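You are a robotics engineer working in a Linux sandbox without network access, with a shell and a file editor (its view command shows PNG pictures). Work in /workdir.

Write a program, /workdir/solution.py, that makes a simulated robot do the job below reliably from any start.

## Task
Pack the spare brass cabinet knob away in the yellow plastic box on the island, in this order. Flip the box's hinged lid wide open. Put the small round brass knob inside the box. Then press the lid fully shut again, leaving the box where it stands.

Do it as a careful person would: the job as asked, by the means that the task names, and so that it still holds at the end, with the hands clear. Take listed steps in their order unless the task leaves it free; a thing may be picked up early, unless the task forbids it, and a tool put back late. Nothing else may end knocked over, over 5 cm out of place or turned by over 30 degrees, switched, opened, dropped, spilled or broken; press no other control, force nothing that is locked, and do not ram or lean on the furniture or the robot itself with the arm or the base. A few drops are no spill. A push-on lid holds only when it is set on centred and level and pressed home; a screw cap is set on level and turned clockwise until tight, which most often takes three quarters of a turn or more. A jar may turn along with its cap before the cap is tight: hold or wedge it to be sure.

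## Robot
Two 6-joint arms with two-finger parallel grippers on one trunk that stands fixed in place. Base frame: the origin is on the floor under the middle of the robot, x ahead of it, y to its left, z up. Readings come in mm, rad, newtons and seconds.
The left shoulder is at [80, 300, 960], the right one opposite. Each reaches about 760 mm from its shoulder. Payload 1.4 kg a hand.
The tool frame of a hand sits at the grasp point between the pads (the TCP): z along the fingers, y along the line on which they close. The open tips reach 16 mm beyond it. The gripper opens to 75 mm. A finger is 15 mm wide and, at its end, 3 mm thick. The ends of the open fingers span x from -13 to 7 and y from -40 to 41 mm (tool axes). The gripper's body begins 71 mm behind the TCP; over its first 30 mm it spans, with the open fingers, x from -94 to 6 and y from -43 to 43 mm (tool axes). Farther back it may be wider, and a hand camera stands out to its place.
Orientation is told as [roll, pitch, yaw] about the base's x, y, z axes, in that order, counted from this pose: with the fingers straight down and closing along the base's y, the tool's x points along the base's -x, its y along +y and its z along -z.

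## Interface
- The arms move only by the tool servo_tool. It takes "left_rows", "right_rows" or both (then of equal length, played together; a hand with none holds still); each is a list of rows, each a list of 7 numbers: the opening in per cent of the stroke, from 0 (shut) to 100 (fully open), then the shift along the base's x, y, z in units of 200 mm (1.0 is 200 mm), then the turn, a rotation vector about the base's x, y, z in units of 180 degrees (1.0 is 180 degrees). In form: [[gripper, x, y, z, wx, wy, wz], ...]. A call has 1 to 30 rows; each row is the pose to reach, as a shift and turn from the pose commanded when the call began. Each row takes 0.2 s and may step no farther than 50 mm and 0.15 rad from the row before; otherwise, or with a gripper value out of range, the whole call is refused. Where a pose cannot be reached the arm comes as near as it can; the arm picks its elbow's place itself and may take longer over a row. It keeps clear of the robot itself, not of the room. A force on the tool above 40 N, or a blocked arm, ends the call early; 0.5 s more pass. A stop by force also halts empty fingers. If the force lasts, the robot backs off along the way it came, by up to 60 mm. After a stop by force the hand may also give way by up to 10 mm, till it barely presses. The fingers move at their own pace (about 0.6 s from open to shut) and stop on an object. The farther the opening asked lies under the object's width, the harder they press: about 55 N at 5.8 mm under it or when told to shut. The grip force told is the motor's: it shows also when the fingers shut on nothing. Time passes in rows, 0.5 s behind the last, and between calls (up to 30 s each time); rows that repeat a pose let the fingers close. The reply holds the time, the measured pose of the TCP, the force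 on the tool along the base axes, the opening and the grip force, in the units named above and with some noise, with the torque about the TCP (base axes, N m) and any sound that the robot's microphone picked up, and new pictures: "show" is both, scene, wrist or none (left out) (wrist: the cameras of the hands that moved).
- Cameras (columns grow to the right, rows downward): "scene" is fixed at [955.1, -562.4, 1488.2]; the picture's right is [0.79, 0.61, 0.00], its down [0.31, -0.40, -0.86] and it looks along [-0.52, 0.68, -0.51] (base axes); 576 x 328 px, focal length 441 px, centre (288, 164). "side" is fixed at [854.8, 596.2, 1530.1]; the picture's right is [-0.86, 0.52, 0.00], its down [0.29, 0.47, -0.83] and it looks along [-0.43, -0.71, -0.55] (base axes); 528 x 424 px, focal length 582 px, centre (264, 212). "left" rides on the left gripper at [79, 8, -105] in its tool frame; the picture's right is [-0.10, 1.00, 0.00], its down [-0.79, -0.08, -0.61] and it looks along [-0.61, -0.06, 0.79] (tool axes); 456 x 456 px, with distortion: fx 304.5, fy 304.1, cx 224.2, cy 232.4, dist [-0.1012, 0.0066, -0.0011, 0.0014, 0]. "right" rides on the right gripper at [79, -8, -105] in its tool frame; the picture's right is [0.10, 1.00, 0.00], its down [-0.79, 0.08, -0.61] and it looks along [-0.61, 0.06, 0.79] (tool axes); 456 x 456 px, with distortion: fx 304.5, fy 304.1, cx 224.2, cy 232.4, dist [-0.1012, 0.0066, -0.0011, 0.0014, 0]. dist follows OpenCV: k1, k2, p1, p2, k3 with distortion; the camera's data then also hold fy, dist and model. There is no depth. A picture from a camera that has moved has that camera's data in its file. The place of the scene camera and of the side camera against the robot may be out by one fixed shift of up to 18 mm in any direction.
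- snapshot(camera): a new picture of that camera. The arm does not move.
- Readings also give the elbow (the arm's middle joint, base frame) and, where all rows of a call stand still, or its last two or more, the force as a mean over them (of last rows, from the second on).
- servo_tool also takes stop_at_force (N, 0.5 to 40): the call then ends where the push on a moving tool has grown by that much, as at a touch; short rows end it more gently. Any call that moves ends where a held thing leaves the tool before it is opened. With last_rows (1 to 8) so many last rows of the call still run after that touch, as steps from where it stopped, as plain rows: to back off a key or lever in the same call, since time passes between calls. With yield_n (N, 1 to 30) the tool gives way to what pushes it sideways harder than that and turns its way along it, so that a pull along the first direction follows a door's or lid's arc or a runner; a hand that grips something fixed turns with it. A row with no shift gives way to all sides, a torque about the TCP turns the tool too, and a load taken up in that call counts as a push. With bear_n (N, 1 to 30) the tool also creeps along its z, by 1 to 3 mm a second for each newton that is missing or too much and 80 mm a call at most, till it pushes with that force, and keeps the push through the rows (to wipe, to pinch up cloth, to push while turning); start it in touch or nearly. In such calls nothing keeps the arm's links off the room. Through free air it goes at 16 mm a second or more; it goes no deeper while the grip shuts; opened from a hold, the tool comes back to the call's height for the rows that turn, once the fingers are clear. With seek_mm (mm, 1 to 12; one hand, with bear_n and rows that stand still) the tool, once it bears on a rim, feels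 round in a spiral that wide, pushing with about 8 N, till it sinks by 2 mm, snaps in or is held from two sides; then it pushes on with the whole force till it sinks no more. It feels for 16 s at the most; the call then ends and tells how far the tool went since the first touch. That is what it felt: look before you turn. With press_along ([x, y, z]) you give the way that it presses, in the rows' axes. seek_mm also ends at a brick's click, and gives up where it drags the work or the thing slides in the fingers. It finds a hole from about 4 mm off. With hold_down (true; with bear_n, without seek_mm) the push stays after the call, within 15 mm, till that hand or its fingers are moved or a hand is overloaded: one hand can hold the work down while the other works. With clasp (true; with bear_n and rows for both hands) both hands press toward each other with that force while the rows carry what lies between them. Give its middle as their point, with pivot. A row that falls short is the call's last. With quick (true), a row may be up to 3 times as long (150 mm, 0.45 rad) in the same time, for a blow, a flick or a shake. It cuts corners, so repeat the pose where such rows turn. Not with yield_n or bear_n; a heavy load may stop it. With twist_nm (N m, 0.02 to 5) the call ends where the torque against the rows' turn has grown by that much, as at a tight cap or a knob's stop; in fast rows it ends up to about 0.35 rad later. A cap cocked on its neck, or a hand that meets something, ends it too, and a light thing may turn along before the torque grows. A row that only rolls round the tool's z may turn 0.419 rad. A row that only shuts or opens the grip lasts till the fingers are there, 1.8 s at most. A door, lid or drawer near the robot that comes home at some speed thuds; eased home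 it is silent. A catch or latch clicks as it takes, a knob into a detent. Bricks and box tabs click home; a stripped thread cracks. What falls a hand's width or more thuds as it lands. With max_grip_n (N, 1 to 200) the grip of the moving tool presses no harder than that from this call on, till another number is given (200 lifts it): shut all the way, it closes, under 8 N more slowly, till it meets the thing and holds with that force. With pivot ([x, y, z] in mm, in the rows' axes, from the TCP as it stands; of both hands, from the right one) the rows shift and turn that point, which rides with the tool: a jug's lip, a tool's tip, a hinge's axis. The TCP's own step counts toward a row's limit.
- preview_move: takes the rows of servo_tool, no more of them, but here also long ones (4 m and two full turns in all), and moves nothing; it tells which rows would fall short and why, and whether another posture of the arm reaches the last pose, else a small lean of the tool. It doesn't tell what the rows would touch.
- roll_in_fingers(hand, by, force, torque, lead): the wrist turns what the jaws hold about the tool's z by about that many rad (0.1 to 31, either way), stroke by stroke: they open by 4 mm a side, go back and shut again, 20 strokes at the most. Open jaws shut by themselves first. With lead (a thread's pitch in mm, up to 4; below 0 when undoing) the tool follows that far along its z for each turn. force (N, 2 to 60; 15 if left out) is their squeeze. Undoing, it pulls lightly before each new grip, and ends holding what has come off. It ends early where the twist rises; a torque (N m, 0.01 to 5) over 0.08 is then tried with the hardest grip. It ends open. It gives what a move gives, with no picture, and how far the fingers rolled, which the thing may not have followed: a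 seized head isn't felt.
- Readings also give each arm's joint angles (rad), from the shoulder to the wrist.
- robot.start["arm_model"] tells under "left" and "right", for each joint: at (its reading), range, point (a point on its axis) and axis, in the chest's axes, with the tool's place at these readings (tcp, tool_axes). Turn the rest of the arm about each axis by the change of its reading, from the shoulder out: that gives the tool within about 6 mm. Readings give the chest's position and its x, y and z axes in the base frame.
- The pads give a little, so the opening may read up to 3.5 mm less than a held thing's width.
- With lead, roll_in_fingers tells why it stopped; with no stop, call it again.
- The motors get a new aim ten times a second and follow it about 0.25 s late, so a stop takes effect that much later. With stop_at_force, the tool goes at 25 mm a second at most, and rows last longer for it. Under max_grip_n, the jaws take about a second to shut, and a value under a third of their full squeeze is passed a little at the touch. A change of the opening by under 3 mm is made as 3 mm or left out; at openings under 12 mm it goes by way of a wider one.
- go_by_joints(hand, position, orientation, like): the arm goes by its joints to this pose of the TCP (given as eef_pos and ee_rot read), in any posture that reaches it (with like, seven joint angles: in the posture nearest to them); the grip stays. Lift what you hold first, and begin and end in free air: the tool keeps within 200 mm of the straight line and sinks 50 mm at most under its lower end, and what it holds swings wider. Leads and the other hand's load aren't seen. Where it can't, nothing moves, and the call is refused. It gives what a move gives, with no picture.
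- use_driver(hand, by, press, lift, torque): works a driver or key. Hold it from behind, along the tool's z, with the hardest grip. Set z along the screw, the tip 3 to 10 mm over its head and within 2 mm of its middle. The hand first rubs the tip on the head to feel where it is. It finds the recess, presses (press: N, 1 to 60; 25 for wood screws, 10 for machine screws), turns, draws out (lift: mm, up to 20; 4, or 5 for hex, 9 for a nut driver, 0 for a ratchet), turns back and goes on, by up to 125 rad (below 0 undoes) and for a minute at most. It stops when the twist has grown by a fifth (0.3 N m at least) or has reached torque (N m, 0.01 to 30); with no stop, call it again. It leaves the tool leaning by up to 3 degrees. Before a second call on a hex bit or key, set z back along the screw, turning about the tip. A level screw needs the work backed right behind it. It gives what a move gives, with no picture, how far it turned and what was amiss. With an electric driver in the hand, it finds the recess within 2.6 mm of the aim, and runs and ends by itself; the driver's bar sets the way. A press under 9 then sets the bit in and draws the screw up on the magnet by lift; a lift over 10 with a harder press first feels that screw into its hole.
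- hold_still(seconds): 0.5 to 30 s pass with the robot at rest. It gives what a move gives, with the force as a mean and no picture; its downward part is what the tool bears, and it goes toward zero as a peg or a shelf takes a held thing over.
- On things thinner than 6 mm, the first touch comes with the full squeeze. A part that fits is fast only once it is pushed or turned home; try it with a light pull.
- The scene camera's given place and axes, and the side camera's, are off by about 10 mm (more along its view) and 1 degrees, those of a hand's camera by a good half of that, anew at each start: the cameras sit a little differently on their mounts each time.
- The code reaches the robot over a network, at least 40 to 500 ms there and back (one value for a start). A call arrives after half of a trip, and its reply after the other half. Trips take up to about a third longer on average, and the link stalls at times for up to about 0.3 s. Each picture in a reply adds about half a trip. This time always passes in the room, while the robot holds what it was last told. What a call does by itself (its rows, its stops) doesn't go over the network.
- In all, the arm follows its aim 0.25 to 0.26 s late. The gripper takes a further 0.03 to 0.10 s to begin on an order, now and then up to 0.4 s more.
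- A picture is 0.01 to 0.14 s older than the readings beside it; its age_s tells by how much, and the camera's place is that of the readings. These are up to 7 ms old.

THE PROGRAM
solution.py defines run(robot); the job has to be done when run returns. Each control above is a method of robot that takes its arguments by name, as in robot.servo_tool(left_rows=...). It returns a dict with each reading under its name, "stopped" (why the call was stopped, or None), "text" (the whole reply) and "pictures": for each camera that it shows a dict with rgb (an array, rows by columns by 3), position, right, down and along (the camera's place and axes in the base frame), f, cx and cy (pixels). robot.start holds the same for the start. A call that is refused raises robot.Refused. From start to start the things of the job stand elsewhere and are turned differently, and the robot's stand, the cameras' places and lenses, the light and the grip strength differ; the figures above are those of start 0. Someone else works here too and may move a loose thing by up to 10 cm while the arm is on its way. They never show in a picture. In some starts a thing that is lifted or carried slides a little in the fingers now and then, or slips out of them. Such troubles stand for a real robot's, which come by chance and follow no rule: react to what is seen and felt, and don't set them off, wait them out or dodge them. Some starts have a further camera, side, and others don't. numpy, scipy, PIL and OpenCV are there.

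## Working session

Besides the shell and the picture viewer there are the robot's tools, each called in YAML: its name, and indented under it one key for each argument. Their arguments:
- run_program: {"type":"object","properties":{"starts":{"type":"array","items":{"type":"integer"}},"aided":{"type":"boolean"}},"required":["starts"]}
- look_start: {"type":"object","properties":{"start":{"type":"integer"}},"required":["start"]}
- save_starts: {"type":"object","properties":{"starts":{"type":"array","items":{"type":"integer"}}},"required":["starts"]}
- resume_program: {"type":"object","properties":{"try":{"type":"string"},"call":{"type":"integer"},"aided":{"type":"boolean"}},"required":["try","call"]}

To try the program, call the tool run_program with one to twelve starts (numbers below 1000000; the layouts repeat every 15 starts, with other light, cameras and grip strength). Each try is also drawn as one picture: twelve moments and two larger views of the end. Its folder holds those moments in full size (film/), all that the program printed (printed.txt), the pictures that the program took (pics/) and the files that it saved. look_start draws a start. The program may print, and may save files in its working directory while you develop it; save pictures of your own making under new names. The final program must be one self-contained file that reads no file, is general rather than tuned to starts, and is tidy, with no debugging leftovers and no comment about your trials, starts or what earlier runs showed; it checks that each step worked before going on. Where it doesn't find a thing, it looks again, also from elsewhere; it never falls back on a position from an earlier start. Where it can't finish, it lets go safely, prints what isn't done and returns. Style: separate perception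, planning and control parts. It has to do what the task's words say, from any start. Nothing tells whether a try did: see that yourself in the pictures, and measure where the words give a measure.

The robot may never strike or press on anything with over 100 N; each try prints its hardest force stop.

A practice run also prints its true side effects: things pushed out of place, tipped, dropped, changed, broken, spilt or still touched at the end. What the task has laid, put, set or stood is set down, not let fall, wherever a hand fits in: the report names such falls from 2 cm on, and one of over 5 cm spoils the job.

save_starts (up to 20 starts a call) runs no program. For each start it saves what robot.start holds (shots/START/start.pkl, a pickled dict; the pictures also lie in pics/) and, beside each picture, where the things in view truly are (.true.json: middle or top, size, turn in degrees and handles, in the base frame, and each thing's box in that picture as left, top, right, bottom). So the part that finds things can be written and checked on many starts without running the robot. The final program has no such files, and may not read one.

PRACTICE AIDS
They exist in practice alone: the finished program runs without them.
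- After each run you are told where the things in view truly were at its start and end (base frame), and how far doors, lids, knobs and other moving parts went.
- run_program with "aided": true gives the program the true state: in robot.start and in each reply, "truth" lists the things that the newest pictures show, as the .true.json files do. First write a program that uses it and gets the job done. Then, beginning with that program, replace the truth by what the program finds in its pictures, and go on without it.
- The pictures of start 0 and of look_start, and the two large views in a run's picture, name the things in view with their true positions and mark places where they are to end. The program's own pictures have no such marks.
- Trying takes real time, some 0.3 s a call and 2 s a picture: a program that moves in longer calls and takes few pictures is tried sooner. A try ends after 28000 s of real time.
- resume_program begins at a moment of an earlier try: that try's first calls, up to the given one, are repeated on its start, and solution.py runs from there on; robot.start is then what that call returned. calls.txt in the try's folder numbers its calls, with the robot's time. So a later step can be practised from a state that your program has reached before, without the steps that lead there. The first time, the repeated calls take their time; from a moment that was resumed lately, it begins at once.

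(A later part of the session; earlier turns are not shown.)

```bash
cd /workdir; cat src/c_kin.py src/d_plan.py
```

```text
JOINTS = [0, 1, 3, 4, 5, 6]
DOWN = np.diag([-1.0, 1.0, -1.0])
FRICTION = np.array([5, 11, 11, 8, 8, 4]) * 1e-3  # rad by which a joint trails its aim
STIFFNESS = np.array([80, 80, 80, 10, 10, 10.0])  # N m / rad


def aim(heading, tilt, roll=0.0):
    """Tool axes that lean by tilt from straight down toward heading, rolled about the fingers (degrees)."""
    heading, tilt, roll = (np.radians(a)[..., None] for a in np.broadcast_arrays(heading, tilt, roll))
    return turn(heading * [0, 0, 1]) @ turn(tilt * [0, -1, 0]) @ DOWN @ turn(roll * [0, 0, 1])


def angle_about(axis, a, b):
    """The turn about an axis that takes direction a to b."""
    dot = lambda u, v: (u * v).sum(-1)
    return np.arctan2(dot(np.cross(a, b), axis), dot(a, b) - dot(a, axis) * dot(b, axis))


class Arm:
    """Kinematics of one arm: a turning base, three parallel joints and a two-joint wrist. All work on stacks too."""

    def __init__(self, start, name):
        model, chest = start["arm_model"][name], np.array(start["chest position"])
        self.side = 1 if name == "left" else -1
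        self.home, self.limits = np.array(model["at"])[JOINTS], np.array(model["range"])[JOINTS]
        self.points, self.axes = np.array(model["point"])[JOINTS] + chest, unit(np.array(model["axis"])[JOINTS])
        self.tool = Pose(Rot.from_matrix(np.array(model["tool_axes"]).T).as_matrix(), model["tcp"] + chest)
        self.points[4] += self.axes[4] * ((self.points[5] - self.points[4]) @ self.axes[4])

    def chain(self, q):
        """The tool's pose, and a point on each joint's axis and its direction."""
        turns = turn((q - self.home)[..., None] * self.axes)
        link, points, axes = Pose(np.eye(3) + 0 * turns[..., 0, :, :], 0 * q[..., :3]), [], []
        for k in range(6):
            points.append(link @ self.points[k])
            axes.append(link.R @ self.axes[k])
            link = holding(link.R @ turns[..., k, :, :], self.points[k], points[-1])
        return link @ self.tool, np.stack(points, -2), np.stack(axes, -2)

    def forward(self, q):
        return self.chain(q)[0]

    def solve(self, goal):
        """Joint angles of a pose, elbow up. They may lie outside the joints' ranges; NaN where the arm is too short."""
        (base, shoulder, elbow, pitch, wrist, _), (up, side, _, _, bend, roll) = self.points, self.axes
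        hand = goal @ self.tool.inv()
        q1 = angle_about(up, wrist - base, hand @ wrist - base)
        hand = hand.turned(-q1[..., None] * up, base)
        fingers = hand.R @ roll
        q5 = (np.arcsin(np.clip(fingers @ side, -1, 1)) - np.arcsin(roll @ side)) * np.sign(np.cross(bend, roll) @ side)
        bent = turn(q5[..., None] * bend)
        nod = angle_about(side, bent @ roll, fingers)
        nodded = turn(nod[..., None] * side)
        q6 = angle_about(fingers, nodded @ bend, hand.R @ bend)
        reach, upper, fore = hand @ wrist + nodded @ (pitch - wrist) - shoulder, elbow - shoulder, pitch - elbow
        cosine = (norm(reach) ** 2 - upper @ upper - fore @ fore) / (2 * norm(upper) * norm(fore))
        q3 = np.arccos(np.where(np.abs(cosine) < 1, cosine, np.nan)) - angle_about(side, upper, fore)
        q2 = angle_about(side, upper + turn(np.nan_to_num(q3)[..., None] * side) @ fore, reach)
        q = self.home + np.stack([q1, q2, q3, nod - q2 - q3, q5, q6], -1)
        return (q + np.pi) % (2 * np.pi) - np.pi

    def room(self, q):
        """How far the joint nearest to the end of its range is from it; below zero out of reach."""
        return np.nan_to_num(np.minimum(q - self.limits[:, 0], self.limits[:, 1] - q).min(-1), nan=-1.0)

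    def give(self, q, force, point):
        """How far the joints must be sent beyond q for a tool point to push with this force."""
        pose, points, axes = self.chain(q)
        levers = np.cross(axes, (apply(pose.R, point) + pose.p)[..., None, :] - points)
        return apply(levers, force) / 1000 / STIFFNESS


FINGER = np.array([(16, -6.5, 3), (0, -22, 6), (-14, -36, 9), (-35, -60, 17), (-52, -94, 25)])  # z, back edge, thickness
LIP_END, LIP_OUT, LIP_UNDER = 31.0, 75.0, 46.5
BOARDS = 22.0  # flat things lying about are no higher than this


def finger_points(width, depths):
    """Points on the edges of both fingers at these distances from their tips, in the tool frame."""
    z = 16.0 - np.asarray(depths)
    back, thick = (np.interp(-z, -FINGER[:, 0], FINGER[:, k]) for k in (1, 2))
    return np.array([(x, s * (width / 2 + y), z[k]) for k in range(len(z))
                     for x in (6.5, back[k]) for y in (0, thick[k]) for s in (1, -1)])


def palm_balls(side):
    """The hand behind its fingers, as balls in the tool frame: centres and radii."""
    balls = [(x, y, z, 12) for x in np.linspace(-82, -6, 4) for y in (-31, 0, 31) for z in (-74,)]
    balls += [(x, y, -62, 0) for x in (-94, -44, 6) for y in (-43, 43)]
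    balls += [(-44, 0, z, 32) for z in (-105, -135, -165)]
    balls += [(77, 8 * side, -115, 19)] + [(x, 8 * side, -120, 7) for x in (10, 30, 50)]
    balls = np.array(balls, float)
    return balls[:, :3], balls[:, 3]


def arm_balls(arm, q, width):
    """Forearm, hand and fingers as balls in the base frame."""
    pose, joints, _ = arm.chain(q)
    palm, radii = palm_balls(arm.side)
    fingers = finger_points(width, [0, 25, 50, 68])
    share = np.linspace(0, 1, 7)[:, None]
    fore = joints[..., 2:3, :] * (1 - share) + joints[..., 3:4, :] * share
    centres = np.concatenate([pose @ np.vstack([fingers, palm]), fore, joints[..., 4:5, :]], -2)
    return centres, np.r_[np.zeros(len(fingers)), radii, np.full(8, 40.0)]


def gap_between(a, b):
    """Least distance between two sets of balls; the first may be a stack."""
    (P, r), (Q, s) = a, b
    squares = (P * P).sum(-1)[..., None] + (Q * Q).sum(-1) - 2 * P @ Q.T
    return (np.sqrt(np.maximum(squares, 0)) - r[:, None] - s).min((-1, -2))


def outside_wall(P):
    """Level distance of points (box frame) from the box's outline at the seam."""
    d = np.abs(P[..., :2]) - [HALF_DEPTH - CORNER, HALF_LENGTH - CORNER]
    return norm(np.maximum(d, 0)) + np.minimum(d.max(-1), 0) - CORNER


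def box_distance(P, angle=0.0):
    """Distance of points (box frame) from the box with its lid at an angle."""
    distances = []
    for Q, low, high in ((P, 0, SEAM_Z), (lid_pose(angle).inv() @ P, SEAM_Z, LID_PROFILE[-1][0])):
        out = outside_wall(Q) + 0.115 * np.abs(np.clip(Q[..., 2], low, high) - SEAM_Z)
        up = np.maximum(low - Q[..., 2], Q[..., 2] - high)
        distances.append(np.hypot(np.maximum(out, 0), np.maximum(up, 0)) + np.minimum(np.maximum(out, up), 0))
    return np.minimum(*distances)


class Pry:
    """One fingertip corner stands in the seam beside the lip; the finger's face lies under the lip's end."""
    WIDTH, LEVER, DIP = 75.0, 11.0, 22.0

    def __init__(self, side, tilt, yaw):
        self.side, self.tilt, self.yaw = side, tilt, yaw
        self.corner = np.array([6.5, side * self.WIDTH / 2, 16])
        self.seat = np.array([HALF_DEPTH - 0.7, side * (LIP_END + self.LEVER), SEAM_Z])

    def pose(self, twist=0.0, offset=(0, 0, 0)):
        """The tool in the box frame; twist (degrees) raises the finger's face against the lip."""
        yaw = np.interp(twist, [0, 20], [self.yaw, 11 + 0.3 * max(self.yaw - 18, 0)])
        axes = turn([self.side * np.radians(self.DIP - twist), 0, 0]) @ aim(180 + self.side * yaw, self.tilt, -90 * self.side)
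        return holding(axes, self.corner, self.seat + offset)


class Backstop:
    def __init__(self, pose, point, force, note):
        self.pose, self.point, self.force, self.note = pose, point, force, note


def rate_pry(arm, box, pry):
    q = np.array([arm.solve(box @ pry.pose(twist, offset)) for twist, offset in ((0, (25, 0, 15)), (0, (0, 0, 0)), (15, (0, 0, 0)), (50, (0, 0, 0)))])
    loaded = q + arm.give(np.nan_to_num(q), box.R @ [-20, 0, -9], pry.corner)
    room = min(arm.room(q).min(), arm.room(loaded).min())
    return min(room, 0.1) * 5 - 0.02 * abs(pry.yaw - 18) - 0.015 * abs(pry.tilt - 45) if room > 0.02 else -np.inf


def plan_backstop(arm, box, pry, other, push=18.0):
    """The best way for an arm to hold the box from behind against the pry: a rating and the backstop."""
    toward = np.degrees(np.arctan2(*(box.p - arm.points[0])[1::-1]))
    R = box.R.T @ aim(*np.meshgrid(toward + np.arange(-90, 91, 10), np.arange(10, 81, 5), np.arange(-180, 180, 15))).reshape(-1, 3, 3)
    fingers = finger_points(0, np.arange(0, 49, 3))
    P = Pose(R, np.zeros((len(R), 3))) @ fingers
    rise = 55 - P[:, :8, 2].min(1)
    z = P[..., 2] + rise[:, None]
    heights, insets = np.array(LID_PROFILE).T
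    depth = np.where(z < heights[-1], P[..., 0] + HALF_DEPTH - np.interp(z, heights, insets), -np.inf)
    first, each = depth.argmax(1), np.arange(len(R))
    poses = Pose(R, np.c_[-depth[each, first], -P[each, first, 1], rise])
    touch = poses.p + P[each, first]
    edge = P[each, np.minimum(first + 8, len(fingers) - 1)] - P[each, first]
    slope = np.where(first < 8, np.radians(6.5), np.arctan2(edge[:, 0], edge[:, 2]).clip(0.11))
    palm, radii = palm_balls(arm.side)
    body = poses @ palm
    fit = ((first < 96) & (slope < 1.05) & (z.min(1) > 45) & ((body[..., 2] - radii).min(1) > BOARDS + 15)
           & ((box_distance(body * [1, 0, 1]) - radii).min(1) > 10))
    index, y = (a.ravel() for a in np.meshgrid(np.where(fit)[0], np.arange(-72, 73, 12.0)))
    poses, touch, slope = poses[index].shifted(y[:, None] * [0, 1, 0]), touch[index] + y[:, None] * [0, 1, 0], slope[index]
    point, skew = fingers[first[index]], (pry.seat[1] - pry.side * pry.LEVER / 2 - y) / (pry.seat[0] - touch[:, 0])
    down = np.tan(slope + np.clip(0.6 - slope, -0.15, 0.2))
    force = np.c_[np.ones(len(y)), skew, -down] * (0.93 / (1 + 0.15 * down))[:, None]
    q = arm.solve(box @ poses)
    room = np.minimum(arm.room(q), arm.room(arm.solve(box @ poses.shifted([-18, 0, 8]))))
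    keep = np.where((room > 0.05) & (np.abs(skew) < 0.3))[0]
    if not len(keep):
        return -np.inf, None
    sent = q[keep] + arm.give(q[keep], push * force[keep] @ box.R.T, point[keep])
    lead = norm(arm.forward(sent).p - (box @ poses[keep]).p)
    room = np.minimum(room[keep], arm.room(sent) + 0.03)
    rating = (5 * np.minimum(room, 0.15) + 10 * np.minimum(room - 0.04, 0) - 0.004 * lead - 0.03 * np.maximum(lead - 90, 0)
              - 2 * np.abs(skew[keep]) - 0.5 * np.maximum(slope[keep] - 0.5, 0))
    top = np.argsort(-rating)[:600]
    gap = np.minimum(*(gap_between(arm_balls(arm, mine[top], 0), theirs) for mine, theirs in zip((q[keep], sent), other)))
    rating = rating[top] - 0.03 * np.maximum(50 - gap, 0)
    best = rating.argmax()
    k = keep[top[best]]
    note = f'room {room[top[best]]:.2f} lead {lead[top[best]]:.0f} gap {gap[best]:.0f} slope {np.degrees(slope[k]):.0f} y {y[k]} skew {skew[k]:.2f} z {poses.R[k][:, 2]} x {poses.R[k][:, 0]}'
    return rating[best], Backstop(poses[k], point[k], force[k], note)


def plan_unlatching(arms, box):
    """Ways to unlatch the lid, best first: the name of the prying arm, its pry and the other arm's backstop."""
    ways = []
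    for name, other in (("left", "right"), ("right", "left")):
        arm = arms[name]
        for side in (1, -1):
            pries = [Pry(side, tilt, yaw) for tilt in (40, 45, 50, 55) for yaw in range(14, 35, 4)]
            ratings = [rate_pry(arm, box, pry) for pry in pries]
            if np.isfinite(max(ratings)):
                pry = pries[np.argmax(ratings)]
                q = arm.solve(box @ pry.pose(15))
                balls = [arm_balls(arm, a, pry.WIDTH) for a in (q, q + arm.give(q, box.R @ [-18, 0, -8], pry.corner))]
                rating, backstop = plan_backstop(arms[other], box, pry, balls)
                if backstop:
                    ways.append((rating + max(ratings), name, pry, backstop))
    return sorted(ways, key=lambda way: -way[0])


def clearance(arm, q, width, box, angle, other):
    """How far an arm keeps from the table with what lies on it, the box and the other arm."""
    P, r = arm_balls(arm, q, width)
    table = (P[..., 2] - r).min(-1) - box.p[2] - BOARDS
    return np.minimum(np.minimum(table, (box_distance(box.inv() @ P, angle) - r).min(-1)), gap_between((P, r), other) - 20)


def plan_route(arm, first, last, width, box, angle, other):
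    """Joint angles to pass on the way between two postures, chosen so that the arm keeps clear."""
    def raised(q, by):
        pose = arm.forward(q)
        return arm.solve(pose.shifted(by[1] * unit((arm.points[0] - pose.p) * [1, 1, 0]) + [0, 0, by[0]]))

    def rate(route):
        if min(arm.room(q) for q in route[1:]) < 0:
            return -np.inf
        path = np.vstack([np.linspace(a, b, 12) for a, b in zip(route, route[1:])])
        clear = clearance(arm, path, width, box, angle, other)
        travel = np.r_[0, np.cumsum(norm(np.diff(arm.forward(path).p, axis=0)))]
        wanted = np.minimum(np.minimum(clear[0] + 0.2 * travel, clear[-1] + 0.2 * (travel[-1] - travel)), 40)
        return min((clear - wanted).min() + 3, 0) - 0.004 * travel[-1] - 0.3 * len(route)

    lifts = [None, (50, 0), (100, 0), (100, 80), (170, 50), (170, 160)]
    routes = [[first] + [raised(q, by) for q, by in ((first, a), (last, b)) if by] + [last] for a in lifts for b in lifts]
    return max(routes, key=rate)[1:]


def plan_view(arm, work, width, box, angle, other, target):
    """A posture from which the hand's camera sees a point of the box frame, as like a working pose as can be."""
    q = arm.solve(work)
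    change = np.stack(np.meshgrid([0], [0], [0], [0, 0.3, 0.6, 0.9], [-0.4, 0, 0.4], [-0.8, -0.4, 0, 0.4, 0.8]), -1).reshape(-1, 6)
    spots = np.stack(np.meshgrid([-0.3, 0, 0.3], [-0.45, -0.3, -0.15], [1]), -1).reshape(-1, 3)
    spots = np.vstack([unit(spots) * d for d in (210, 250, 300)])
    R = np.repeat(arm.forward(q + change).R, len(spots), 0)
    poses = holding(R, np.tile(mount(arm.side) @ spots, (len(change), 1)), box @ target)
    views = arm.solve(poses)
    keep = arm.room(views) > 0.05
    views, poses = views[keep], poses[keep]
    if not len(views):
        return None
    eye = unit(poses @ mount(arm.side).p - box @ target)
    rating = (0.1 * np.minimum(clearance(arm, views, width, box, angle, other), 35) - norm(views - q)
              - 3 * np.maximum(0.45 - eye[:, 2], 0) - 3 * np.maximum(eye[:, 2] - 0.85, 0))
    return views[rating.argmax()]
```

```bash
cd /workdir; cat src/e_ctl.py dev/xl2.py dev/e25.py dev/mk.sh dev/lib.py dev/t9.py
```

```text
class Stopped(Exception):
    """The robot ended a move early."""


def between(a, b, step, angle):
    """Poses on the straight way from a to b, without a."""
    w = rotvec(b.R @ a.R.T)
    n = int(max(1, np.ceil(norm(b.p - a.p) / step), np.ceil(norm(w) / angle)))
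    return [Pose(turn(w * k / n) @ a.R, a.p + (b.p - a.p) * k / n) for k in range(1, n + 1)]


class Hand:
    """One arm. Its soft joints are sent beyond their goal by what friction and the wanted push hold them back."""

    def __init__(self, robot, name):
        self.robot, self.name, self.arm = robot, name, Arm(robot.start, name)
        self.camera, self.opening, self.rows = mount(self.arm.side), 75.0, []
        self.point = np.zeros(3)
        self.read(robot.start)
        self.restart()

    def read(self, reply):
        self.reply, self.q = reply, np.array(reply[self.name + "_joint angles"])[JOINTS]
        self.pose = Pose(Rot.from_euler("xyz", reply[self.name + "_ee_rot"]).as_matrix() @ DOWN, reply[self.name + "_eef_pos"])
        self.width = reply[self.name + "_gripper_width"]

    def restart(self):
        """Takes the arm's present place as its goal."""
        self.command, self.goal, self.lead, self.force, self.rows = self.pose, self.q, np.zeros(6), np.zeros(3), []

    def step(self, q=None, force=None, opening=None):
        """Queues one row."""
        if q is not None and np.isfinite(q).all():
            q = np.clip(q, *(self.arm.limits + [0.01, -0.01]).T)
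            self.lead, self.goal = np.clip(self.lead + 6 * (q - self.goal), -FRICTION, FRICTION), q
        self.force = self.force if force is None else np.asarray(force, float)
        self.opening = self.opening if opening is None else opening
        sent = self.goal + self.lead + self.arm.give(self.goal, self.force, self.point)
        pose = self.arm.forward(np.clip(sent, *(self.arm.limits + [0.005, -0.005]).T))
        self.rows += [(p, self.opening) for p in between(self.rows[-1][0] if self.rows else self.command, pose, 45, 0.14)]
        return self

    def wait(self, rows, opening=None):
        for _ in range(rows):
            self.step(opening=opening)
        return self

    def line(self, pose, step=15.0):
        for between_pose in between(self.arm.forward(self.goal), pose, step, step / 150):
            self.step(self.arm.solve(between_pose))
        return self

    def swing(self, q):
        """Queues a straight line in the joints that eases in and out."""
        first = self.goal
        n = int(max(norm(self.arm.forward(q).p - self.arm.forward(first).p) / 28, np.abs(q - first).max() / 0.085)) + 2
        for k in range(1, n + 1):
            self.step(first + (q - first) * (1 - np.cos(np.pi * k / n)) / 2)
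        return self

    def push(self, force, rows):
        for value in np.linspace(self.force, force, rows + 1)[1:]:
            self.step(force=value)
        return self

    def settle(self, within=1.0, tries=3):
        """Trims the command in free air until the arm reads its goal."""
        for _ in range(tries):
            goal = self.arm.forward(self.goal)
            if norm(goal.p - self.pose.p) < within and norm(rotvec(goal.R @ self.pose.R.T)) < 0.012:
                break
            miss, first = self.goal - self.q, self.lead
            held = self.lead + miss
            lead = np.where((np.abs(miss) > 0.0015) & (held * np.sign(miss) < 0.7 * FRICTION), 0.9 * FRICTION * np.sign(miss), held)
            for self.lead in np.linspace(first, np.clip(lead, -0.04, 0.04), 4)[1:]:
                self.step()
            play(self)

    def look(self):
        """A picture from this hand's camera, placed by the calibrated mount."""
        pic = Picture(self.robot.snapshot(camera=self.name)["pictures"][self.name])
        pic.place, pic.hidden = self.pose @ self.camera, gripper_mask(pic, self.camera, self.width)
        return pic


def play(*hands, **options):
    """Runs the queued rows of these hands together."""
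    while any(hand.rows for hand in hands):
        moving = [hand for hand in hands if hand.rows]
        n, rows = min(max(len(hand.rows) for hand in moving), 30), {}
        for hand in moving:
            part, hand.rows = (hand.rows + hand.rows[-1:] * n)[:n], hand.rows[n:]
            rows[hand.name + "_rows"] = [[float(np.clip(opening / 0.75, 0, 100)), *((pose.p - hand.command.p) / 200).tolist(),
                                          *(rotvec(pose.R @ hand.command.R.T) / np.pi).tolist()] for pose, opening in part]
            hand.command = part[-1][0]
        reply = hands[0].robot.servo_tool(**rows, **options)
        for hand in hands:
            hand.read(reply)
        if reply["stopped"]:
            for hand in hands:
                hand.rows = []
            for hand in moving:
                hand.restart()
            raise Stopped(reply["stopped"])


np.set_printoptions(suppress=True,precision=1,linewidth=200)
def things(r):
    t=r.get('truth') or []
    if isinstance(t,dict): t=t['things']
    return {x['name']:x for x in t}
def tbox(r):
    b=things(r)['lunch box'];return Pose(turn([0,0,np.radians(b['yaw']-90)]),b['centre'][:2]+[890.])
def tr(r):
    T=things(r);o=''
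    if 'lunch box' in T: b=T['lunch box'];o+=f" box {b['centre'][0]:.0f},{b['centre'][1]:.0f},{b['centre'][2]:.0f} {b['yaw']:.0f} t{b['tilt']}"
    if 'lunch box lid' in T: o+=f" lid {T['lunch box lid']['now']}"
    return o
def extra(r): return [ln[:200] for ln in r['text'].split('\n') if not ln.startswith(('left_','right_','chest','t:','left joints','right joints'))]
def wrench(H):
    qc=H.arm.solve(H.command);pose,P,A=H.arm.chain(H.q);J=np.cross(A,pose@H.point-P)/1000
    tau=STIFFNESS*(qc-H.q);w=1/(STIFFNESS*FRICTION)
    return np.linalg.lstsq(J*w[:,None],tau*w,rcond=None)[0]
def lead(h): return round(norm(h.command.p-h.pose.p))
def begin(robot):
    hs={n:Hand(robot,n) for n in ('left','right')};L,R=hs.values();L.other,R.other=R,L
    for h in hs.values(): h.line(Pose(aim(0,20),h.pose.p+[-20,0,130]),30);h.box=tbox(robot.start);h.angle=0
    play(L,R)
    for h in hs.values(): h.camera,q=find_mount([Picture(robot.snapshot(camera=h.name)['pictures'][h.name])],h.arm.side,h.width)
    return hs
def balls(h): return arm_balls(h.arm,h.goal,h.opening)
def go(h,q,opening=None):
    h.opening=h.opening if opening is None else opening
    for v in plan_route(h.arm,h.goal,q,h.opening,h.box,h.angle,balls(h.other)): h.swing(v)
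    play(h,h.other)
def see(h,tag='',**k):
    F=fit_box(h.look(),h.box,h.angle,**k)
    if F is None: print(tag,'NO FIT');return
    d=h.box.inv()@F.pose
    print(tag,h.name,'sup %.2f'%F.support,F.count,'sd',F.spread[:3],'moved',d.p,np.degrees(rotvec(d.R)),'ang %.1f'%np.degrees(F.angle))
    if F.support>0.6: h.box=F.pose;h.angle=F.angle
    return F
def lidnow(H): return things(H.reply)['lunch box lid']['now']
def run(robot):
    hs=begin(robot);b0=tbox(robot.start)
    _,name,pry,back=plan_unlatching({n:h.arm for n,h in hs.items()},b0)[0];H=hs[name];B=H.other;print(name,pry.side,pry.tilt,pry.yaw,back.note)
    H.point,B.point=pry.corner,back.point
    go(B,plan_view(B.arm,B.box@back.pose,0,B.box,0,balls(H),[-20,0,45]),30);see(B,'bview')
    go(B,B.arm.solve(B.box@back.pose.shifted([-18,0,8])),0)
    go(H,plan_view(H.arm,H.box@pry.pose(0),75,H.box,0,balls(B),[40,0,45]),75);see(H,'view')
    go(H,H.arm.solve(H.box@pry.pose(0,[25,0,15])))
    def show(tag):
        T=H.box.inv()@H.pose;p=T@H.point
        print(tag,'A',p,'back',B.box.inv()@B.pose@B.point,'F',H.box.R.T@wrench(H),'M %.1f'%((H.box.R.T@H.reply[name+'_wrist_torque'])[0]*10*pry.side),'Fb',B.box.R.T@wrench(B),lead(H),lead(B),tr(H.reply),*extra(H.reply));return p
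    for top in (5,8,12,17):
        B.line(B.box@back.pose.shifted([-5,0,0]),5);play(B,H);B.settle()
        see(H,'near',tilt=0.02,yaw=0.04)
        H.line(H.box@pry.pose(0,[8,0,3.5]),4);play(H,B);H.settle(0.7)
        B.line(B.box@back.pose,2);H.line(H.box@pry.pose(0,[0,0,3]),2);play(H,B)
        show('touch');la=lb=0;sk=back.force[1]/back.force[0]
        for N in np.linspace(0,top,int(top/4)+2)[1:]:
            H.push(H.box.R@[-N,-sk*N+la,-0.35*N],4);B.push(B.box.R@(back.force*N+[0,lb,0]),4);play(H,B);p0=H.box.inv()@H.pose@H.point
            la=-0.25*(p0[1]-pry.seat[1]);lb=-0.25*((B.box.inv()@B.pose@B.point)[1]-(back.pose@B.point)[1])
        show(f'N{top}')
        for k in range(1,9):
            for d in (-0.75,-0.5,-0.25,0): H.step(H.arm.solve(H.box@pry.pose(6.5*(k+d),[0,0,max(3-k,0)])))
            play(H,B,show='wrist' if k==3 else 'none');p=show(f'tw {6.5*k}')
            if lidnow(H)>2.3 or things(H.reply)['lunch box']['tilt']>3 or norm(p-p0)>10: break
        H.push(np.zeros(3),10);B.push(np.zeros(3),10);play(H,B);show('unload')
        B.line(B.pose.shifted(B.box.R@[-15,0,5]));H.line(H.pose.shifted(H.box.R@[18,0,5]),4).line(H.box@pry.pose(0,[25,0,15]));play(H,B,show='wrist');show('out')
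        if lidnow(H)>2: break
    else: return
    print('POPPED',top)
    B.line(B.pose.shifted([0,0,80]));play(B,H);go(B,B.arm.solve(Pose(aim(0,20),[360,330*B.arm.side,1030])))
    H.angle=0.045;see(H,'ajar',tilt=0.02,yaw=0.04)
    def at(th,depth,tilt=50):
        R=aim(180+pry.side*max(pry.yaw-18,0),tilt,-90*pry.side)
        return H.box@holding(R,pry.corner*[0,1,1],lid_pose(np.radians(th))@[69-depth,pry.side*15,43])
    H.line(at(1,-10),5).line(at(1,-1),3).line(at(8,0),3).line(at(10,10),3);play(H,B,show='wrist');print('in',tr(H.reply))
    th=10
    for to in (30,15,50,35,65,55,75,65,85,95):
        for t in np.linspace(th,to,int(abs(to-th)/4)+2)[1:]: H.step(H.arm.solve(at(t,10,50+max(t-30,0)*0.3)))
        th=to;play(H,B,show='wrist' if to in(50,95) else 'none');print(to,'room %.2f'%H.arm.room(H.goal),tr(H.reply),*extra(H.reply))
    H.read(robot.hold_still(seconds=2));print(tr(H.reply),*extra(H.reply))
    for c in robot.start['pictures']: robot.snapshot(camera=c)
cat src/[a-e]_*.py dev/xl2.py dev/$1.py > solution.py
import pickle,json,glob,time,sys
for f in sorted(glob.glob('/workdir/src/[a-d]_*.py')): exec(open(f).read())
np.set_printoptions(suppress=True,precision=2,linewidth=200)
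def load(s):
    d=pickle.load(open(f'/workdir/shots/{s}/start.pkl','rb'));T={}
    for f in glob.glob(f'/workdir/shots/{s}/pics/*.true.json'):
        for t in json.load(open(f))['things']: T[t['name']]=t
    b=T['lunch box'];return d,Pose(turn([0,0,np.radians(b['yaw']-90)]),b['centre'][:2]+[890.]),T
def rpic(f):
    d=json.load(open(f[:-4]+'.json'));d['rgb']=cv2.imread(f)[...,::-1];return Picture(d)
def rmount(run,name):
    f=sorted(glob.glob(f'{run}/pics/*_{name}.png'))[1];return find_mount([rpic(f)],1 if name=='left' else -1,75)[0]
exec(open('/workdir/dev/lib.py').read())
sys.path.insert(0,'dev');from mont import mont
ims=[]
for s,name,side,ns in ((4,'left',1,(23,34,40,43)),(6,'left',1,(23,35,42,45)),(5,'right',-1,(21,34,41,46))):
    run=f'runs/027_start{s}';cam=rmount(run,name);d,box,T=load(s);pry=Pry(side,45,9)
    for n in ns:
        pic=rpic(f'{run}/pics/{n:03d}_{name}.png');pic.hidden=gripper_mask(pic,cam,75)
        tool=pic.place@mount(1 if name=='left' else -1).inv();pic.place=tool@cam
        F=fit_box(pic,box);F=fit_box(pic,F.pose,reaches=(10,6,4,3));box=F.pose;Tt=box.inv()@tool
        print(s,n,'%.2f'%F.support,F.spread[:3],'A',Tt@pry.corner,'e',Tt@(pry.corner-[13,0,0]))
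        c=pic.pixels(cam.inv()@pry.corner);x0,y0=int(c[0])-40,int(c[1])-30;k=5
        im=cv2.resize((255*(pic.rgb[y0:y0+80,x0:x0+80,::-1]/255.)**.7).astype(np.uint8),None,fx=k,fy=k,interpolation=cv2.INTER_CUBIC)
        def dr(P,col,closed=False):
            u=(pic.pixels(P)-[x0,y0]+.5)*k-.5;cv2.polylines(im,[np.round(u).astype(np.int32)],closed,col,1)
        S=pic.place.inv()@box
        dr(S@np.array([[69,side*35,46.5],[75,side*35,46.5],[75,side*35,55],[68,side*35,55]]),(255,0,0),True);dr(S@np.array([[75,side*35,46.5],[75,0,46.5]]),(255,0,0));dr(S@np.array([[69,side*35,44.6],[69,side*70,44.6]]),(0,0,255))
        dr(cam.inv()@(pry.corner+np.array([[0,0,-15],[0,0,0],[-13,0,0],[-23,0,-10]])),(0,255,0))
        ims.append(im)
mont(ims,'dev/m.png',4)
```

```bash
cd /workdir; for s in 4 8 10; do echo == $s; grep -v "^\(unload\|out\)" runs/028_start$s/printed.txt | cut -c1-210 | head -48; done
```

```text
== 4
left 1 45 18 room 0.49 lead 22 gap 52 slope 6 y 36.0 skew 0.00 z [ 0.9 -0.1 -0.4] x [ 0.1  1.  -0. ]
bview right sup 0.73 151 sd [0.3 0.2 0.3] moved [ -1.2   0.4 -10. ] [ 2.2  1.1 -0.8] ang 0.0
view left sup 0.93 173 sd [0.3 0.2 0.3] moved [-0.8  6.5 -7.3] [ 2.7 -1.1 -0.2] ang 0.0
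near left sup 0.80 167 sd [0.2 0.2 0.2] moved [ 1.7 -1.6  3.5] [-0.3 -0.9 -0.1] ang 0.0
touch A [67.6 40.1 45.3] back [-66.7  37.3  59.7] F [0.  0.5 0.5] M 0.0 Fb [ 1.1 -0.4 -0.3] 6 5  box 440,-31,912 170 t0 lid -0.0
N5 A [62.7 41.5 46.2] back [-66.3  36.7  55.5] F [-3.8  0.5 -0.6] M 0.4 Fb [ 4.  -0.4 -1. ] 15 5  box 440,-34,912 170 t0 lid 0.0
tw 6.5 A [62.4 42.3 43.5] back [-66.1  36.8  55.6] F [-3.3  0.3 -1.5] M -0.0 Fb [ 4.  -0.4 -1. ] 13 5  box 440,-34,912 170 t0 lid -0.0
tw 13.0 A [62.4 42.2 42.7] back [-66.1  36.8  55.6] F [-3.4  0.7 -2.1] M -0.1 Fb [ 4.  -0.4 -1. ] 14 5  box 440,-33,912 170 t0 lid 0.0
tw 19.5 A [62.9 43.3 42.1] back [-66.1  36.8  55.6] F [-3.9 -0.2 -2.1] M 0.7 Fb [ 4.  -0.4 -1. ] 14 5  box 439,-33,912 170 t0 lid 0.1
tw 26.0 A [62.5 46.9 39.1] back [-66.1  36.8  55.6] F [-3.3 -0.3 -0.3] M 0.8 Fb [ 4.  -0.4 -1. ] 14 5  box 438,-32,912 171 t0 lid -0.0
tw 32.5 A [62.6 48.9 37.5] back [-66.   36.8  55.6] F [-2.9 -0.1 -0.2] M -0.2 Fb [ 4.  -0.4 -1. ] 15 5  box 437,-31,912 172 t0 lid -0.0
near left sup 0.82 176 sd [0.2 0.2 0.2] moved [0.4 2.1 0.2] [ 0.  -0.1  2.6] ang 0.0
touch A [68.4 40.7 47.6] back [-66.7  35.7  61.3] F [-1.2  0.4 -0.7] M 0.3 Fb [ 1.7 -0.6 -0.2] 4 3  box 437,-32,912 172 t0 lid -0.0
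N8 A [62.5 40.6 45.4] back [-65.5  34.2  59.1] F [-7.1  0.4 -2.4] M 0.6 Fb [ 6.8  0.5 -1.8] 22 11  box 438,-33,912 171 t0 lid -0.0
tw 6.5 A [62.8 40.6 44.6] back [-65.5  34.3  59. ] F [-6.3  0.8 -3.2] M 0.6 Fb [ 6.8  0.5 -1.8] 22 11  box 438,-33,912 171 t0 lid -0.0
tw 13.0 A [62.4 41.8 42.6] back [-65.3  34.6  58.9] F [-6.6  0.4 -3.1] M 1.1 Fb [ 6.9  0.4 -1.7] 22 11  box 438,-32,912 172 t0 lid 0.0
tw 19.5 A [63.1 43.1 41.5] back [-65.1  34.7  58.9] F [-6.5  0.3 -3.6] M 0.6 Fb [ 6.9  0.4 -1.7] 23 11  box 437,-32,912 172 t0 lid 0.1
tw 26.0 A [63.2 46.5 38.4] back [-64.8  35.1  58.5] F [-6.   0.1 -1.6] M 0.7 Fb [ 6.3  0.4 -1.6] 24 10  box 436,-31,912 173 t0 lid -0.0
tw 32.5 A [63.1 48.3 37.5] back [-64.8  35.2  58.4] F [-6.5 -0.1 -2. ] M 0.6 Fb [ 6.3  0.4 -1.6] 24 10  box 435,-30,912 174 t0 lid 0.0
near left sup 0.79 166 sd [0.2 0.2 0.2] moved [ 1.7  1.5 -0.3] [-0.2  0.2  2.3] ang 0.0
touch A [69.4 39.  48.1] back [-66.1  33.8  63.9] F [-1.7  0.3 -1.2] M -0.2 Fb [ 1.3 -0.2 -0.5] 5 3  box 435,-29,912 174 t0 lid -0.0
N12 A [61.8 41.9 43.3] back [-64.6  34.2  58. ] F [-10.7  -0.2  -3. ] M 0.7 Fb [ 9.7  0.2 -2.6] 31 14  box 436,-30,912 174 t0 lid -0.0
tw 6.5 A [61.7 42.  43.3] back [-64.6  34.2  58. ] F [-10.2   0.1  -4.1] M 0.8 Fb [ 9.7  0.2 -2.6] 31 14  box 436,-30,912 174 t0 lid -0.0
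tw 13.0 A [62.  41.9 43. ] back [-64.7  33.8  57.4] F [-10.1   0.4  -4.5] M 0.8 Fb [ 9.4  0.4 -2.6] 32 14  box 436,-30,912 174 t0 lid 0.0
tw 19.5 A [62.  41.7 42.6] back [-64.7  33.8  57.4] F [-10.2   0.5  -5.3] M 2.0 Fb [ 9.4  0.4 -2.6] 33 14  box 436,-30,912 174 t0 lid 0.2
tw 26.0 A [62.4 42.9 41.8] back [-64.7  33.8  57.3] F [-10.5   0.2  -4.8] M 1.2 Fb [ 9.4  0.4 -2.6] 34 14  box 435,-29,912 174 t0 lid 0.5
tw 32.5 A [61.8 48.6 36.8] back [-64.6  33.8  57.2] F [-9.3 -0.  -3.2] M 0.8 Fb [ 8.9  0.4 -2.3] 34 14  box 433,-27,912 177 t0 lid -0.0
tw 39.0 A [61.1 52.8 35.3] back [-64.4  33.3  57.3] F [-9.7 -0.7 -2.9] M 1.5 Fb [ 8.8  0.5 -2.4] 33 14  box 430,-26,912 179 t0 lid -0.0
near left sup 0.79 173 sd [0.2 0.2 0.2] moved [ 2.7  3.7 -0.5] [0.1 0.  4.4] ang 0.0
touch A [68.9 39.4 48.5] back [-66.7  35.4  60.1] F [-1.6  0.2 -1.4] M -0.3 Fb [ 2.  -0.5 -0.7] 5 3  box 431,-27,912 179 t0 lid -0.0
N17 A [60.8 39.8 46.3] back [-65.5  32.6  51.9] F [-15.1   0.4  -5. ] M 1.0 Fb [13.4  1.1 -3. ] 40 23  box 434,-28,912 177 t0 lid -0.0
tw 6.5 A [61.2 39.7 45.3] back [-65.5  32.5  51.9] F [-15.1   0.9  -6.5] M 1.1 Fb [13.4  1.1 -3. ] 42 23  box 434,-28,912 177 t0 lid -0.0
tw 13.0 A [61.3 40.  44.1] back [-65.5  32.5  52. ] F [-15.2   1.   -6.9] M 0.9 Fb [13.4  1.1 -3. ] 43 23  box 434,-28,912 177 t0 lid -0.0
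Traceback (most recent call last):
  File "solution.py", line 759, in run
    play(H,B,show='wrist' if k==3 else 'none');p=show(f'tw {6.5*k}')
    ~~~~^^^^^^^^^^^^^^^^^^^^^^^^^^^^^^^^^^^^^^
  File "solution.py", line 696, in play
    raise Stopped(reply["stopped"])
<run_path>.Stopped: stopped in row 3 (left hand): the force on the tool passed its limit at 40 N (the readings are from after the stop); the commanded pose is now the measured one
== 8
right -1 55 30 room 0.66 lead 15 gap 55 slope 6 y -36.0 skew -0.00 z [ 0.9  0.  -0.3] x [-0.1 -1.  -0.2]
bview left sup 0.91 161 sd [0.4 0.7 0.2] moved [ 2.  -1.7  5. ] [ 2.   0.6 -0.2] ang 0.0
view right sup 0.73 153 sd [0.2 0.3 0.3] moved [-1.4 -3.2 -5.8] [-2.7 -0.7 -1.9] ang 0.0
near right sup 0.68 145 sd [0.3 0.2 0.3] moved [2.1 2.5 1.1] [0.5 0.  0. ] ang 0.0
touch A [ 67.9 -42.6  43.4] back [-66.6 -35.9  63.3] F [-0.1 -0.2  0. ] M 0.3 Fb [ 2.3  0.1 -0.7] 5 4  box 454,-8,911 21 t0 lid -0.0
N5 A [ 65.  -42.7  43.3] back [-64.7 -36.6  61.5] F [-4.   0.  -0.7] M -0.1 Fb [ 4.2  0.2 -1.5] 16 6  box 454,-7,912 20 t0 lid -0.0
tw 6.5 A [ 64.6 -42.9  36.8] back [-64.5 -36.6  61.5] F [-1.9 -0.1  1.4] M 0.2 Fb [ 4.2  0.2 -1.5] 18 5  box 454,-7,912 20 t0 lid -0.0
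tw 13.0 A [ 64.5 -42.7  36.7] back [-64.5 -36.6  61.6] F [-2.2  0.3  1.2] M 0.3 Fb [ 4.2  0.2 -1.5] 17 5  box 454,-7,912 20 t0 lid -0.0
tw 19.5 A [ 64.4 -43.1  35.8] back [-64.4 -35.2  61.4] F [-3.2 -0.1 -0.1] M 0.6 Fb [ 4.6  0.3 -0.7] 18 5  box 454,-7,912 20 t0 lid -0.0
tw 26.0 A [ 64.7 -43.3  35.1] back [-64.3 -35.2  61.4] F [-2.3  0.4  1.7] M 0.4 Fb [ 4.6  0.3 -0.7] 18 5  box 453,-7,912 20 t0 lid -0.0
tw 32.5 A [ 64.8 -44.7  35.1] back [-64.3 -35.2  61.4] F [-2.4 -0.2  1.3] M 0.5 Fb [ 4.6  0.3 -0.7] 17 5  box 453,-7,912 20 t0 lid -0.0
tw 39.0 A [ 65.  -46.2  34.5] back [-64.2 -35.3  61.4] F [-2.2 -0.3  2.1] M 0.7 Fb [ 4.5  0.3 -0.7] 18 5  box 453,-8,912 20 t0 lid -0.0
tw 45.5 A [ 65.  -46.9  34. ] back [-64.2 -35.2  61.4] F [-2.5 -0.5  1.8] M 0.5 Fb [ 4.5  0.3 -0.7] 18 5  box 453,-8,912 20 t0 lid -0.0
near right sup 0.71 148 sd [0.3 0.2 0.3] moved [-2.  -1.2  0.1] [-0.2 -0.1 -0.6] ang 0.0
touch A [ 68.9 -42.7  45.3] back [-66.8 -36.1  62.5] F [-1.1  0.7 -0.3] M 0.1 Fb [ 2.6  0.1 -0.8] 5 4  box 454,-8,912 20 t0 lid -0.0
N8 A [ 64.9 -43.3  45.5] back [-65.8 -35.1  60.5] F [-7.4  0.1 -2.2] M -0.0 Fb [ 8.2 -0.3 -2.1] 26 8  box 453,-6,912 19 t0 lid 0.0
tw 6.5 A [ 65.1 -43.7  45.6] back [-65.7 -35.1  60.5] F [-6.5  0.8 -2. ] M 1.3 Fb [ 8.2 -0.3 -2.1] 22 8  box 453,-6,912 19 t0 lid 0.0
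tw 13.0 A [ 65.1 -43.8  45.2] back [-65.7 -35.   60.5] F [-6.6  0.5 -2.4] M 0.9 Fb [ 8.3 -0.2 -2.1] 22 8  box 453,-6,912 19 t0 lid 0.0
tw 19.5 A [ 64.9 -44.1  44.9] back [-65.7 -35.   60.5] F [-7.8  0.4 -3.9] M 1.1 Fb [ 8.3 -0.2 -2.1] 25 8  box 453,-6,912 19 t0 lid 0.0
tw 26.0 A [ 65.6 -44.   43.8] back [-65.7 -35.   60.5] F [-6.8  0.7 -2.3] M 0.6 Fb [ 8.3 -0.2 -2.1] 23 8  box 453,-6,912 19 t0 lid 0.1
tw 32.5 A [ 64.7 -48.9  30.1] back [-65.3 -35.5  60.5] F [-5.8  0.7 -0. ] M 1.5 Fb [ 7.7 -0.2 -1.9] 28 8  box 453,-7,912 19 t0 lid -0.0
near right sup 0.71 150 sd [0.3 0.2 0.3] moved [-1.3 -0.2 -0.3] [ 0.1  0.  -0.9] ang 0.0
touch A [ 69.7 -42.2  46.2] back [-66.2 -35.8  63.3] F [-1.3  0.7 -0.6] M 0.2 Fb [1.8 0.2 0.2] 4 4  box 453,-7,912 19 t0 lid -0.0
N12 A [ 66.  -42.6  45.7] back [-65.4 -35.3  59.6] F [-11.7  -0.3  -4.1] M 0.8 Fb [11.3  0.  -2.9] 39 11  box 453,-7,912 19 t0 lid -0.0
tw 6.5 A [ 66.1 -43.1  45.3] back [-65.4 -35.3  59.6] F [-10.3   0.4  -2.8] M 0.9 Fb [11.3  0.  -2.9] 35 11  box 453,-7,912 19 t0 lid 0.0
tw 13.0 A [ 66.1 -43.3  45.3] back [-65.4 -35.3  59.6] F [-10.8   0.4  -3.4] M 0.7 Fb [11.3  0.  -2.9] 35 11  box 453,-7,912 19 t0 lid 0.0
tw 19.5 A [ 65.9 -43.7  45.2] back [-65.5 -35.1  59.6] F [-11.9   0.6  -4.7] M 0.3 Fb [11.3  0.  -2.9] 38 11  box 453,-7,912 19 t0 lid 0.0
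tw 26.0 A [ 66.2 -43.3  44.2] back [-65.5 -35.1  59.6] F [-11.    0.6  -4.2] M 1.4 Fb [11.3  0.  -2.9] 37 11  box 453,-7,912 19 t0 lid 0.1
tw 32.5 A [ 66.1 -45.9  36.9] back [-65.5 -35.1  59.4] F [-10.4   0.1  -3. ] M 0.6 Fb [11.3  0.  -2.9] 39 11  box 453,-7,912 19 t0 lid -0.0
tw 39.0 A [ 65.2 -49.7  26.6] back [-65.4 -34.9  59. ] F [-8.7 -0.5  0.6] M -0.2 Fb [11.3 -0.  -2.7] 41 11  box 453,-7,912 19 t0 lid -0.0
near right sup 0.71 152 sd [0.3 0.3 0.4] moved [ 0.9 -0.5 -0. ] [-0.1  0.1 -0.5] ang 0.0
touch A [ 69.  -42.7  43.7] back [-66.8 -36.3  63.4] F [-0.9  0.5 -0.3] M -0.4 Fb [ 2.5  0.2 -0.5] 6 4  box 453,-7,912 18 t0 lid -0.0
N17 A [ 63.4 -42.8  37.8] back [-66.6 -35.9  54.1] F [-14.8  -0.6  -3.1] M -0.1 Fb [15.   0.  -3.4] 53 16  box 452,-7,912 18 t0 lid -0.0
tw 6.5 A [ 63.5 -43.9  34. ] back [-66.6 -35.9  54. ] F [-13.   -0.8  -1.5] M -0.1 Fb [15.   0.  -3.4] 50 17  box 452,-7,912 18 t0 lid -0.0
tw 13.0 A [ 62.7 -44.4  26.7] back [-66.6 -35.9  54. ] F [-12.2  -0.8  -1.1] M 0.2 Fb [15.   0.  -3.4] 52 17  box 452,-7,912 19 t0 lid -0.0
== 10
right 1 45 18 room 0.41 lead 81 gap 21 slope 6 y 24.0 skew 0.09 z [ 0.2  0.9 -0.4] x [ 1.  -0.2 -0. ]
bview left sup 0.97 138 sd [0.6 1.5 1.6] moved [ 1.1  2.5 -4.1] [-0.7 -0.7  0.7] ang 0.0
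view right sup 0.91 179 sd [0.3 0.2 0.4] moved [-1.5  7.5 -3.6] [ 1.4 -1.2 -0.2] ang 0.0
near right sup 0.71 149 sd [0.3 0.2 0.3] moved [-1.4  0.7 -0.9] [-0.4 -0.1 -0.2] ang 0.0
touch A [68.9 42.5 46.3] back [-67.6  23.4  48.8] F [-0.8  0.5 -1.3] M 0.2 Fb [-0.4  0.9 -0.1] 3 9  box 520,82,912 -65 t0 lid -0.0
N5 A [67.9 41.2 45.4] back [-65.   25.2  52.4] F [-5.6  0.1 -2.2] M 0.5 Fb [ 4.1  0.1 -1.1] 16 21  box 520,82,912 -65 t0 lid -0.0
tw 6.5 A [68.  41.  44.8] back [-65.   25.2  52.3] F [-5.6 -0.3 -2.7] M 1.9 Fb [ 4.1  0.1 -1.1] 17 21  box 520,82,912 -65 t0 lid -0.0
tw 13.0 A [67.3 41.  43.2] back [-65.   25.3  52.3] F [-4.9 -0.4 -2.5] M 1.8 Fb [ 4.1  0.1 -1.1] 18 21  box 520,82,912 -65 t0 lid 0.1
tw 19.5 A [67.6 40.9 42.5] back [-65.   25.3  52.4] F [-4.9 -0.6 -2.1] M 1.6 Fb [ 4.1  0.1 -1.1] 19 21  box 520,82,912 -65 t0 lid 0.2
tw 26.0 A [67.8 40.9 39.4] back [-64.8  25.3  52.3] F [-3.7 -0.4 -0.4] M 1.1 Fb [ 4.2  0.2 -1.1] 22 21  box 519,82,912 -65 t0 lid -0.0
tw 32.5 A [67.6 41.3 38.4] back [-64.8  25.4  52.3] F [-2.6 -0.2  0.7] M 0.6 Fb [ 4.2  0.2 -1. ] 24 21  box 519,82,912 -65 t0 lid -0.0
tw 39.0 A [67.9 42.8 36.6] back [-63.4  25.2  52.1] F [-1.5  0.1  1.9] M 1.2 Fb [ 3.9  0.1 -0.8] 26 20  box 518,81,912 -64 t0 lid -0.0
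tw 45.5 A [68.6 44.  34.8] back [-62.7  25.6  51.5] F [-0.5  0.3  2.8] M 0.5 Fb [ 3.6  0.2 -0.7] 27 19  box 518,79,912 -63 t0 lid -0.0
near right sup 0.69 139 sd [0.3 0.2 0.3] moved [ 4.9 -0.1 -0.4] [-0.1  0.   3.3] ang 0.0
touch A [68.9 42.8 46.6] back [-68.7  23.4  48.4] F [-0.7  0.5 -1.3] M 0.1 Fb [-0.7  1.8  0.2] 3 9  box 517,78,912 -62 t0 lid -0.0
N8 A [66.4 40.5 45.2] back [-61.7  26.2  49.7] F [-7.8 -0.3 -2.7] M 0.3 Fb [ 6.4  0.  -1.6] 25 31  box 517,80,912 -62 t0 lid -0.0
tw 6.5 A [66.3 40.6 43.9] back [-61.4  26.   49.7] F [-7.  -0.6 -2.2] M 1.5 Fb [ 6.3  0.1 -1.5] 27 31  box 517,80,912 -62 t0 lid 0.0
tw 13.0 A [66.3 40.4 43.4] back [-61.4  26.   49.7] F [-6.8 -0.7 -2.7] M 1.7 Fb [ 6.3  0.1 -1.6] 28 31  box 517,80,912 -62 t0 lid 0.1
tw 19.5 A [66.5 40.3 42.8] back [-61.4  26.   49.8] F [-7.1 -0.9 -2.7] M 1.5 Fb [ 6.3  0.1 -1.6] 29 31  box 517,80,912 -62 t0 lid 0.3
tw 26.0 A [66.6 40.1 42.3] back [-61.4  26.   49.8] F [-7.1 -0.8 -2. ] M 1.4 Fb [ 6.3  0.1 -1.6] 31 31  box 517,80,912 -62 t0 lid 0.6
tw 32.5 A [66.6 40.3 41.9] back [-61.4  26.   49.8] F [-6.  -0.7 -0.9] M 0.9 Fb [ 6.3  0.1 -1.6] 32 31  box 517,80,912 -62 t0 lid 0.9
tw 39.0 A [65.3 40.8 43.2] back [-61.4  25.8  49.6] F [-5.  -0.3 -0.3] M 0.9 Fb [ 6.3  0.2 -1.5] 30 31  box 516,80,912 -62 t0 lid 2.6
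POPPED 8
ajar right sup 0.70 122 sd [0.5 0.3 0.6] moved [ 0.8 -2.3 -0.5] [0.4 0.2 0.8] ang 2.6
in  box 523,85,912 -61 t0 lid 6.2
30 room 0.69  box 526,87,912 -61 t0 lid 24.7
15 room 0.69  box 526,87,912 -61 t0 lid 9.8
50 room 0.65  box 528,89,912 -61 t0 lid 43.8
35 room 0.68  box 531,90,912 -60 t0 lid 26.9
65 room 0.63  box 532,90,912 -60 t0 lid 57.0
55 room 0.64  box 536,91,912 -60 t0 lid 44.1
75 room 0.61  box 536,91,912 -60 t0 lid 65.2
65 room 0.63  box 536,91,912 -60 t0 lid 51.2
85 room 0.59  box 535,90,912 -60 t0 lid 74.1
95 room 0.57  box 535,90,912 -60 t0 lid 97.1
 box 535,90,912 -60 t0 lid 105.0
```

```bash
cd /workdir; cat dev/geo.py | head -60; cat dev/mont.py dev/cm.py; ls runs/028_start4 runs/028_start4/pics | head -40; for r in runs/028_*; do stat -c '%y %n' $r/pics/000_scene.png $r/printed.txt; done
```

```text
import numpy as np
FING=[(16,-7,3),(8,-14,4),(0,-22,5.5),(-15,-38,8),(-35,-60,16),(-52,-94,23),(-64,-94,23)]
def hand_pts(w,sg):
    """returns points (N,3), radii (N,), kind"""
    P=[];Rr=[];K=[]
    for z,x0,t in FING:
        for x in np.linspace(x0,6,2+int((6-x0)//30)):
            for s in (1,-1):
                for y in (w/2,w/2+t): P.append((x,s*y,z));Rr.append(0);K.append(0 if z>=-15 else 1)
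    for x in (-94,-69,-44,-19,6):
        for y in (-43,0,43):
            for z in (-86,-62): P.append((x,y,z));Rr.append(0);K.append(1)
    for z in (-100,-125,-150,-175): P.append((-44,0,z));Rr.append(31);K.append(1)
    P.append((77,8*sg,-115));Rr.append(17);K.append(1)
    for x in (10,30,50): P.append((x,8*sg,-120));Rr.append(5);K.append(1)
    return np.array(P,float),np.array(Rr,float),np.array(K)
def rbox(P,a=105,b=68,r=25,z0=0,z1=88,e=8):
    d=np.abs(P[...,:2])-[b-r,a-r];h=np.linalg.norm(np.maximum(d,0),axis=-1)+np.minimum(d.max(-1),0)-r
    v=np.stack([h+e,np.abs(P[...,2]-(z0+z1)/2)-(z1-z0)/2+e],-1)
    return np.linalg.norm(np.maximum(v,0),axis=-1)+np.minimum(v.max(-1),0)-e
import sys,cv2,numpy as np
def mont(files,out,cols=3,w=None):
    ims=[cv2.imread(f) if isinstance(f,str) else f for f in files]
    if w: ims=[cv2.resize(i,(w,int(i.shape[0]*w/i.shape[1])),interpolation=cv2.INTER_AREA if w<i.shape[1] else cv2.INTER_CUBIC) for i in ims]
    H=max(i.shape[0] for i in ims);W=max(i.shape[1] for i in ims)
    rows=(len(ims)+cols-1)//cols
    M=np.zeros((rows*H,cols*W,3),np.uint8)
    for k,i in enumerate(ims):
        M[k//cols*H:k//cols*H+i.shape[0],k%cols*W:k%cols*W+i.shape[1]]=i
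    cv2.imwrite(out,M)
if __name__=='__main__':
    mont(sys.argv[4:],sys.argv[1],int(sys.argv[2]),int(sys.argv[3]) or None)
import sys,cv2,numpy as np
sys.path.insert(0,'/workdir/dev')
from mont import mont
# cm.py cols scale x0 y0 x1 y1 files
c,k,x0,y0,x1,y1=map(int,sys.argv[1:7]);ims=[]
for f in sys.argv[7:]:
    im=cv2.imread(f)[y0:y1,x0:x1];im=(255*(im/255.)**0.75).astype(np.uint8);im=cv2.resize(im,None,fx=k,fy=k,interpolation=cv2.INTER_CUBIC)
    cv2.putText(im,f.split('/')[-3][-7:]+' '+f.split('/')[-1][:5],(3,14),0,0.5,(255,0,255),1);ims.append(im)
mont(ims,'/workdir/dev/m.png',c)
runs/028_start4:
calls.txt
film
film.png
pics
printed.txt
solution.py

runs/028_start4/pics:
000_left.json
000_left.png
000_right.json
000_right.png
000_scene.json
000_scene.png
000_side.json
000_side.png
002_left.json
002_left.png
003_right.json
003_right.png
006_right.json
006_right.png
010_left.json
010_left.png
017_left.json
017_left.png
029_left.json
029_left.png
034_left.json
034_left.png
034_right.json
034_right.png
040_left.json
040_left.png
054_left.json
054_left.png
059_left.json
059_left.png
059_right.json
1970-01-01 00:00:00.000000000 +0000 runs/028_start10/pics/000_scene.png
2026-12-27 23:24:04.656274003 +0000 runs/028_start10/printed.txt
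1970-01-01 00:00:00.000000000 +0000 runs/028_start4/pics/000_scene.png
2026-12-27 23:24:14.811428276 +0000 runs/028_start4/printed.txt
1970-01-01 00:00:00.000000000 +0000 runs/028_start8/pics/000_scene.png
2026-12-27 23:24:25.967427799 +0000 runs/028_start8/printed.txt
```

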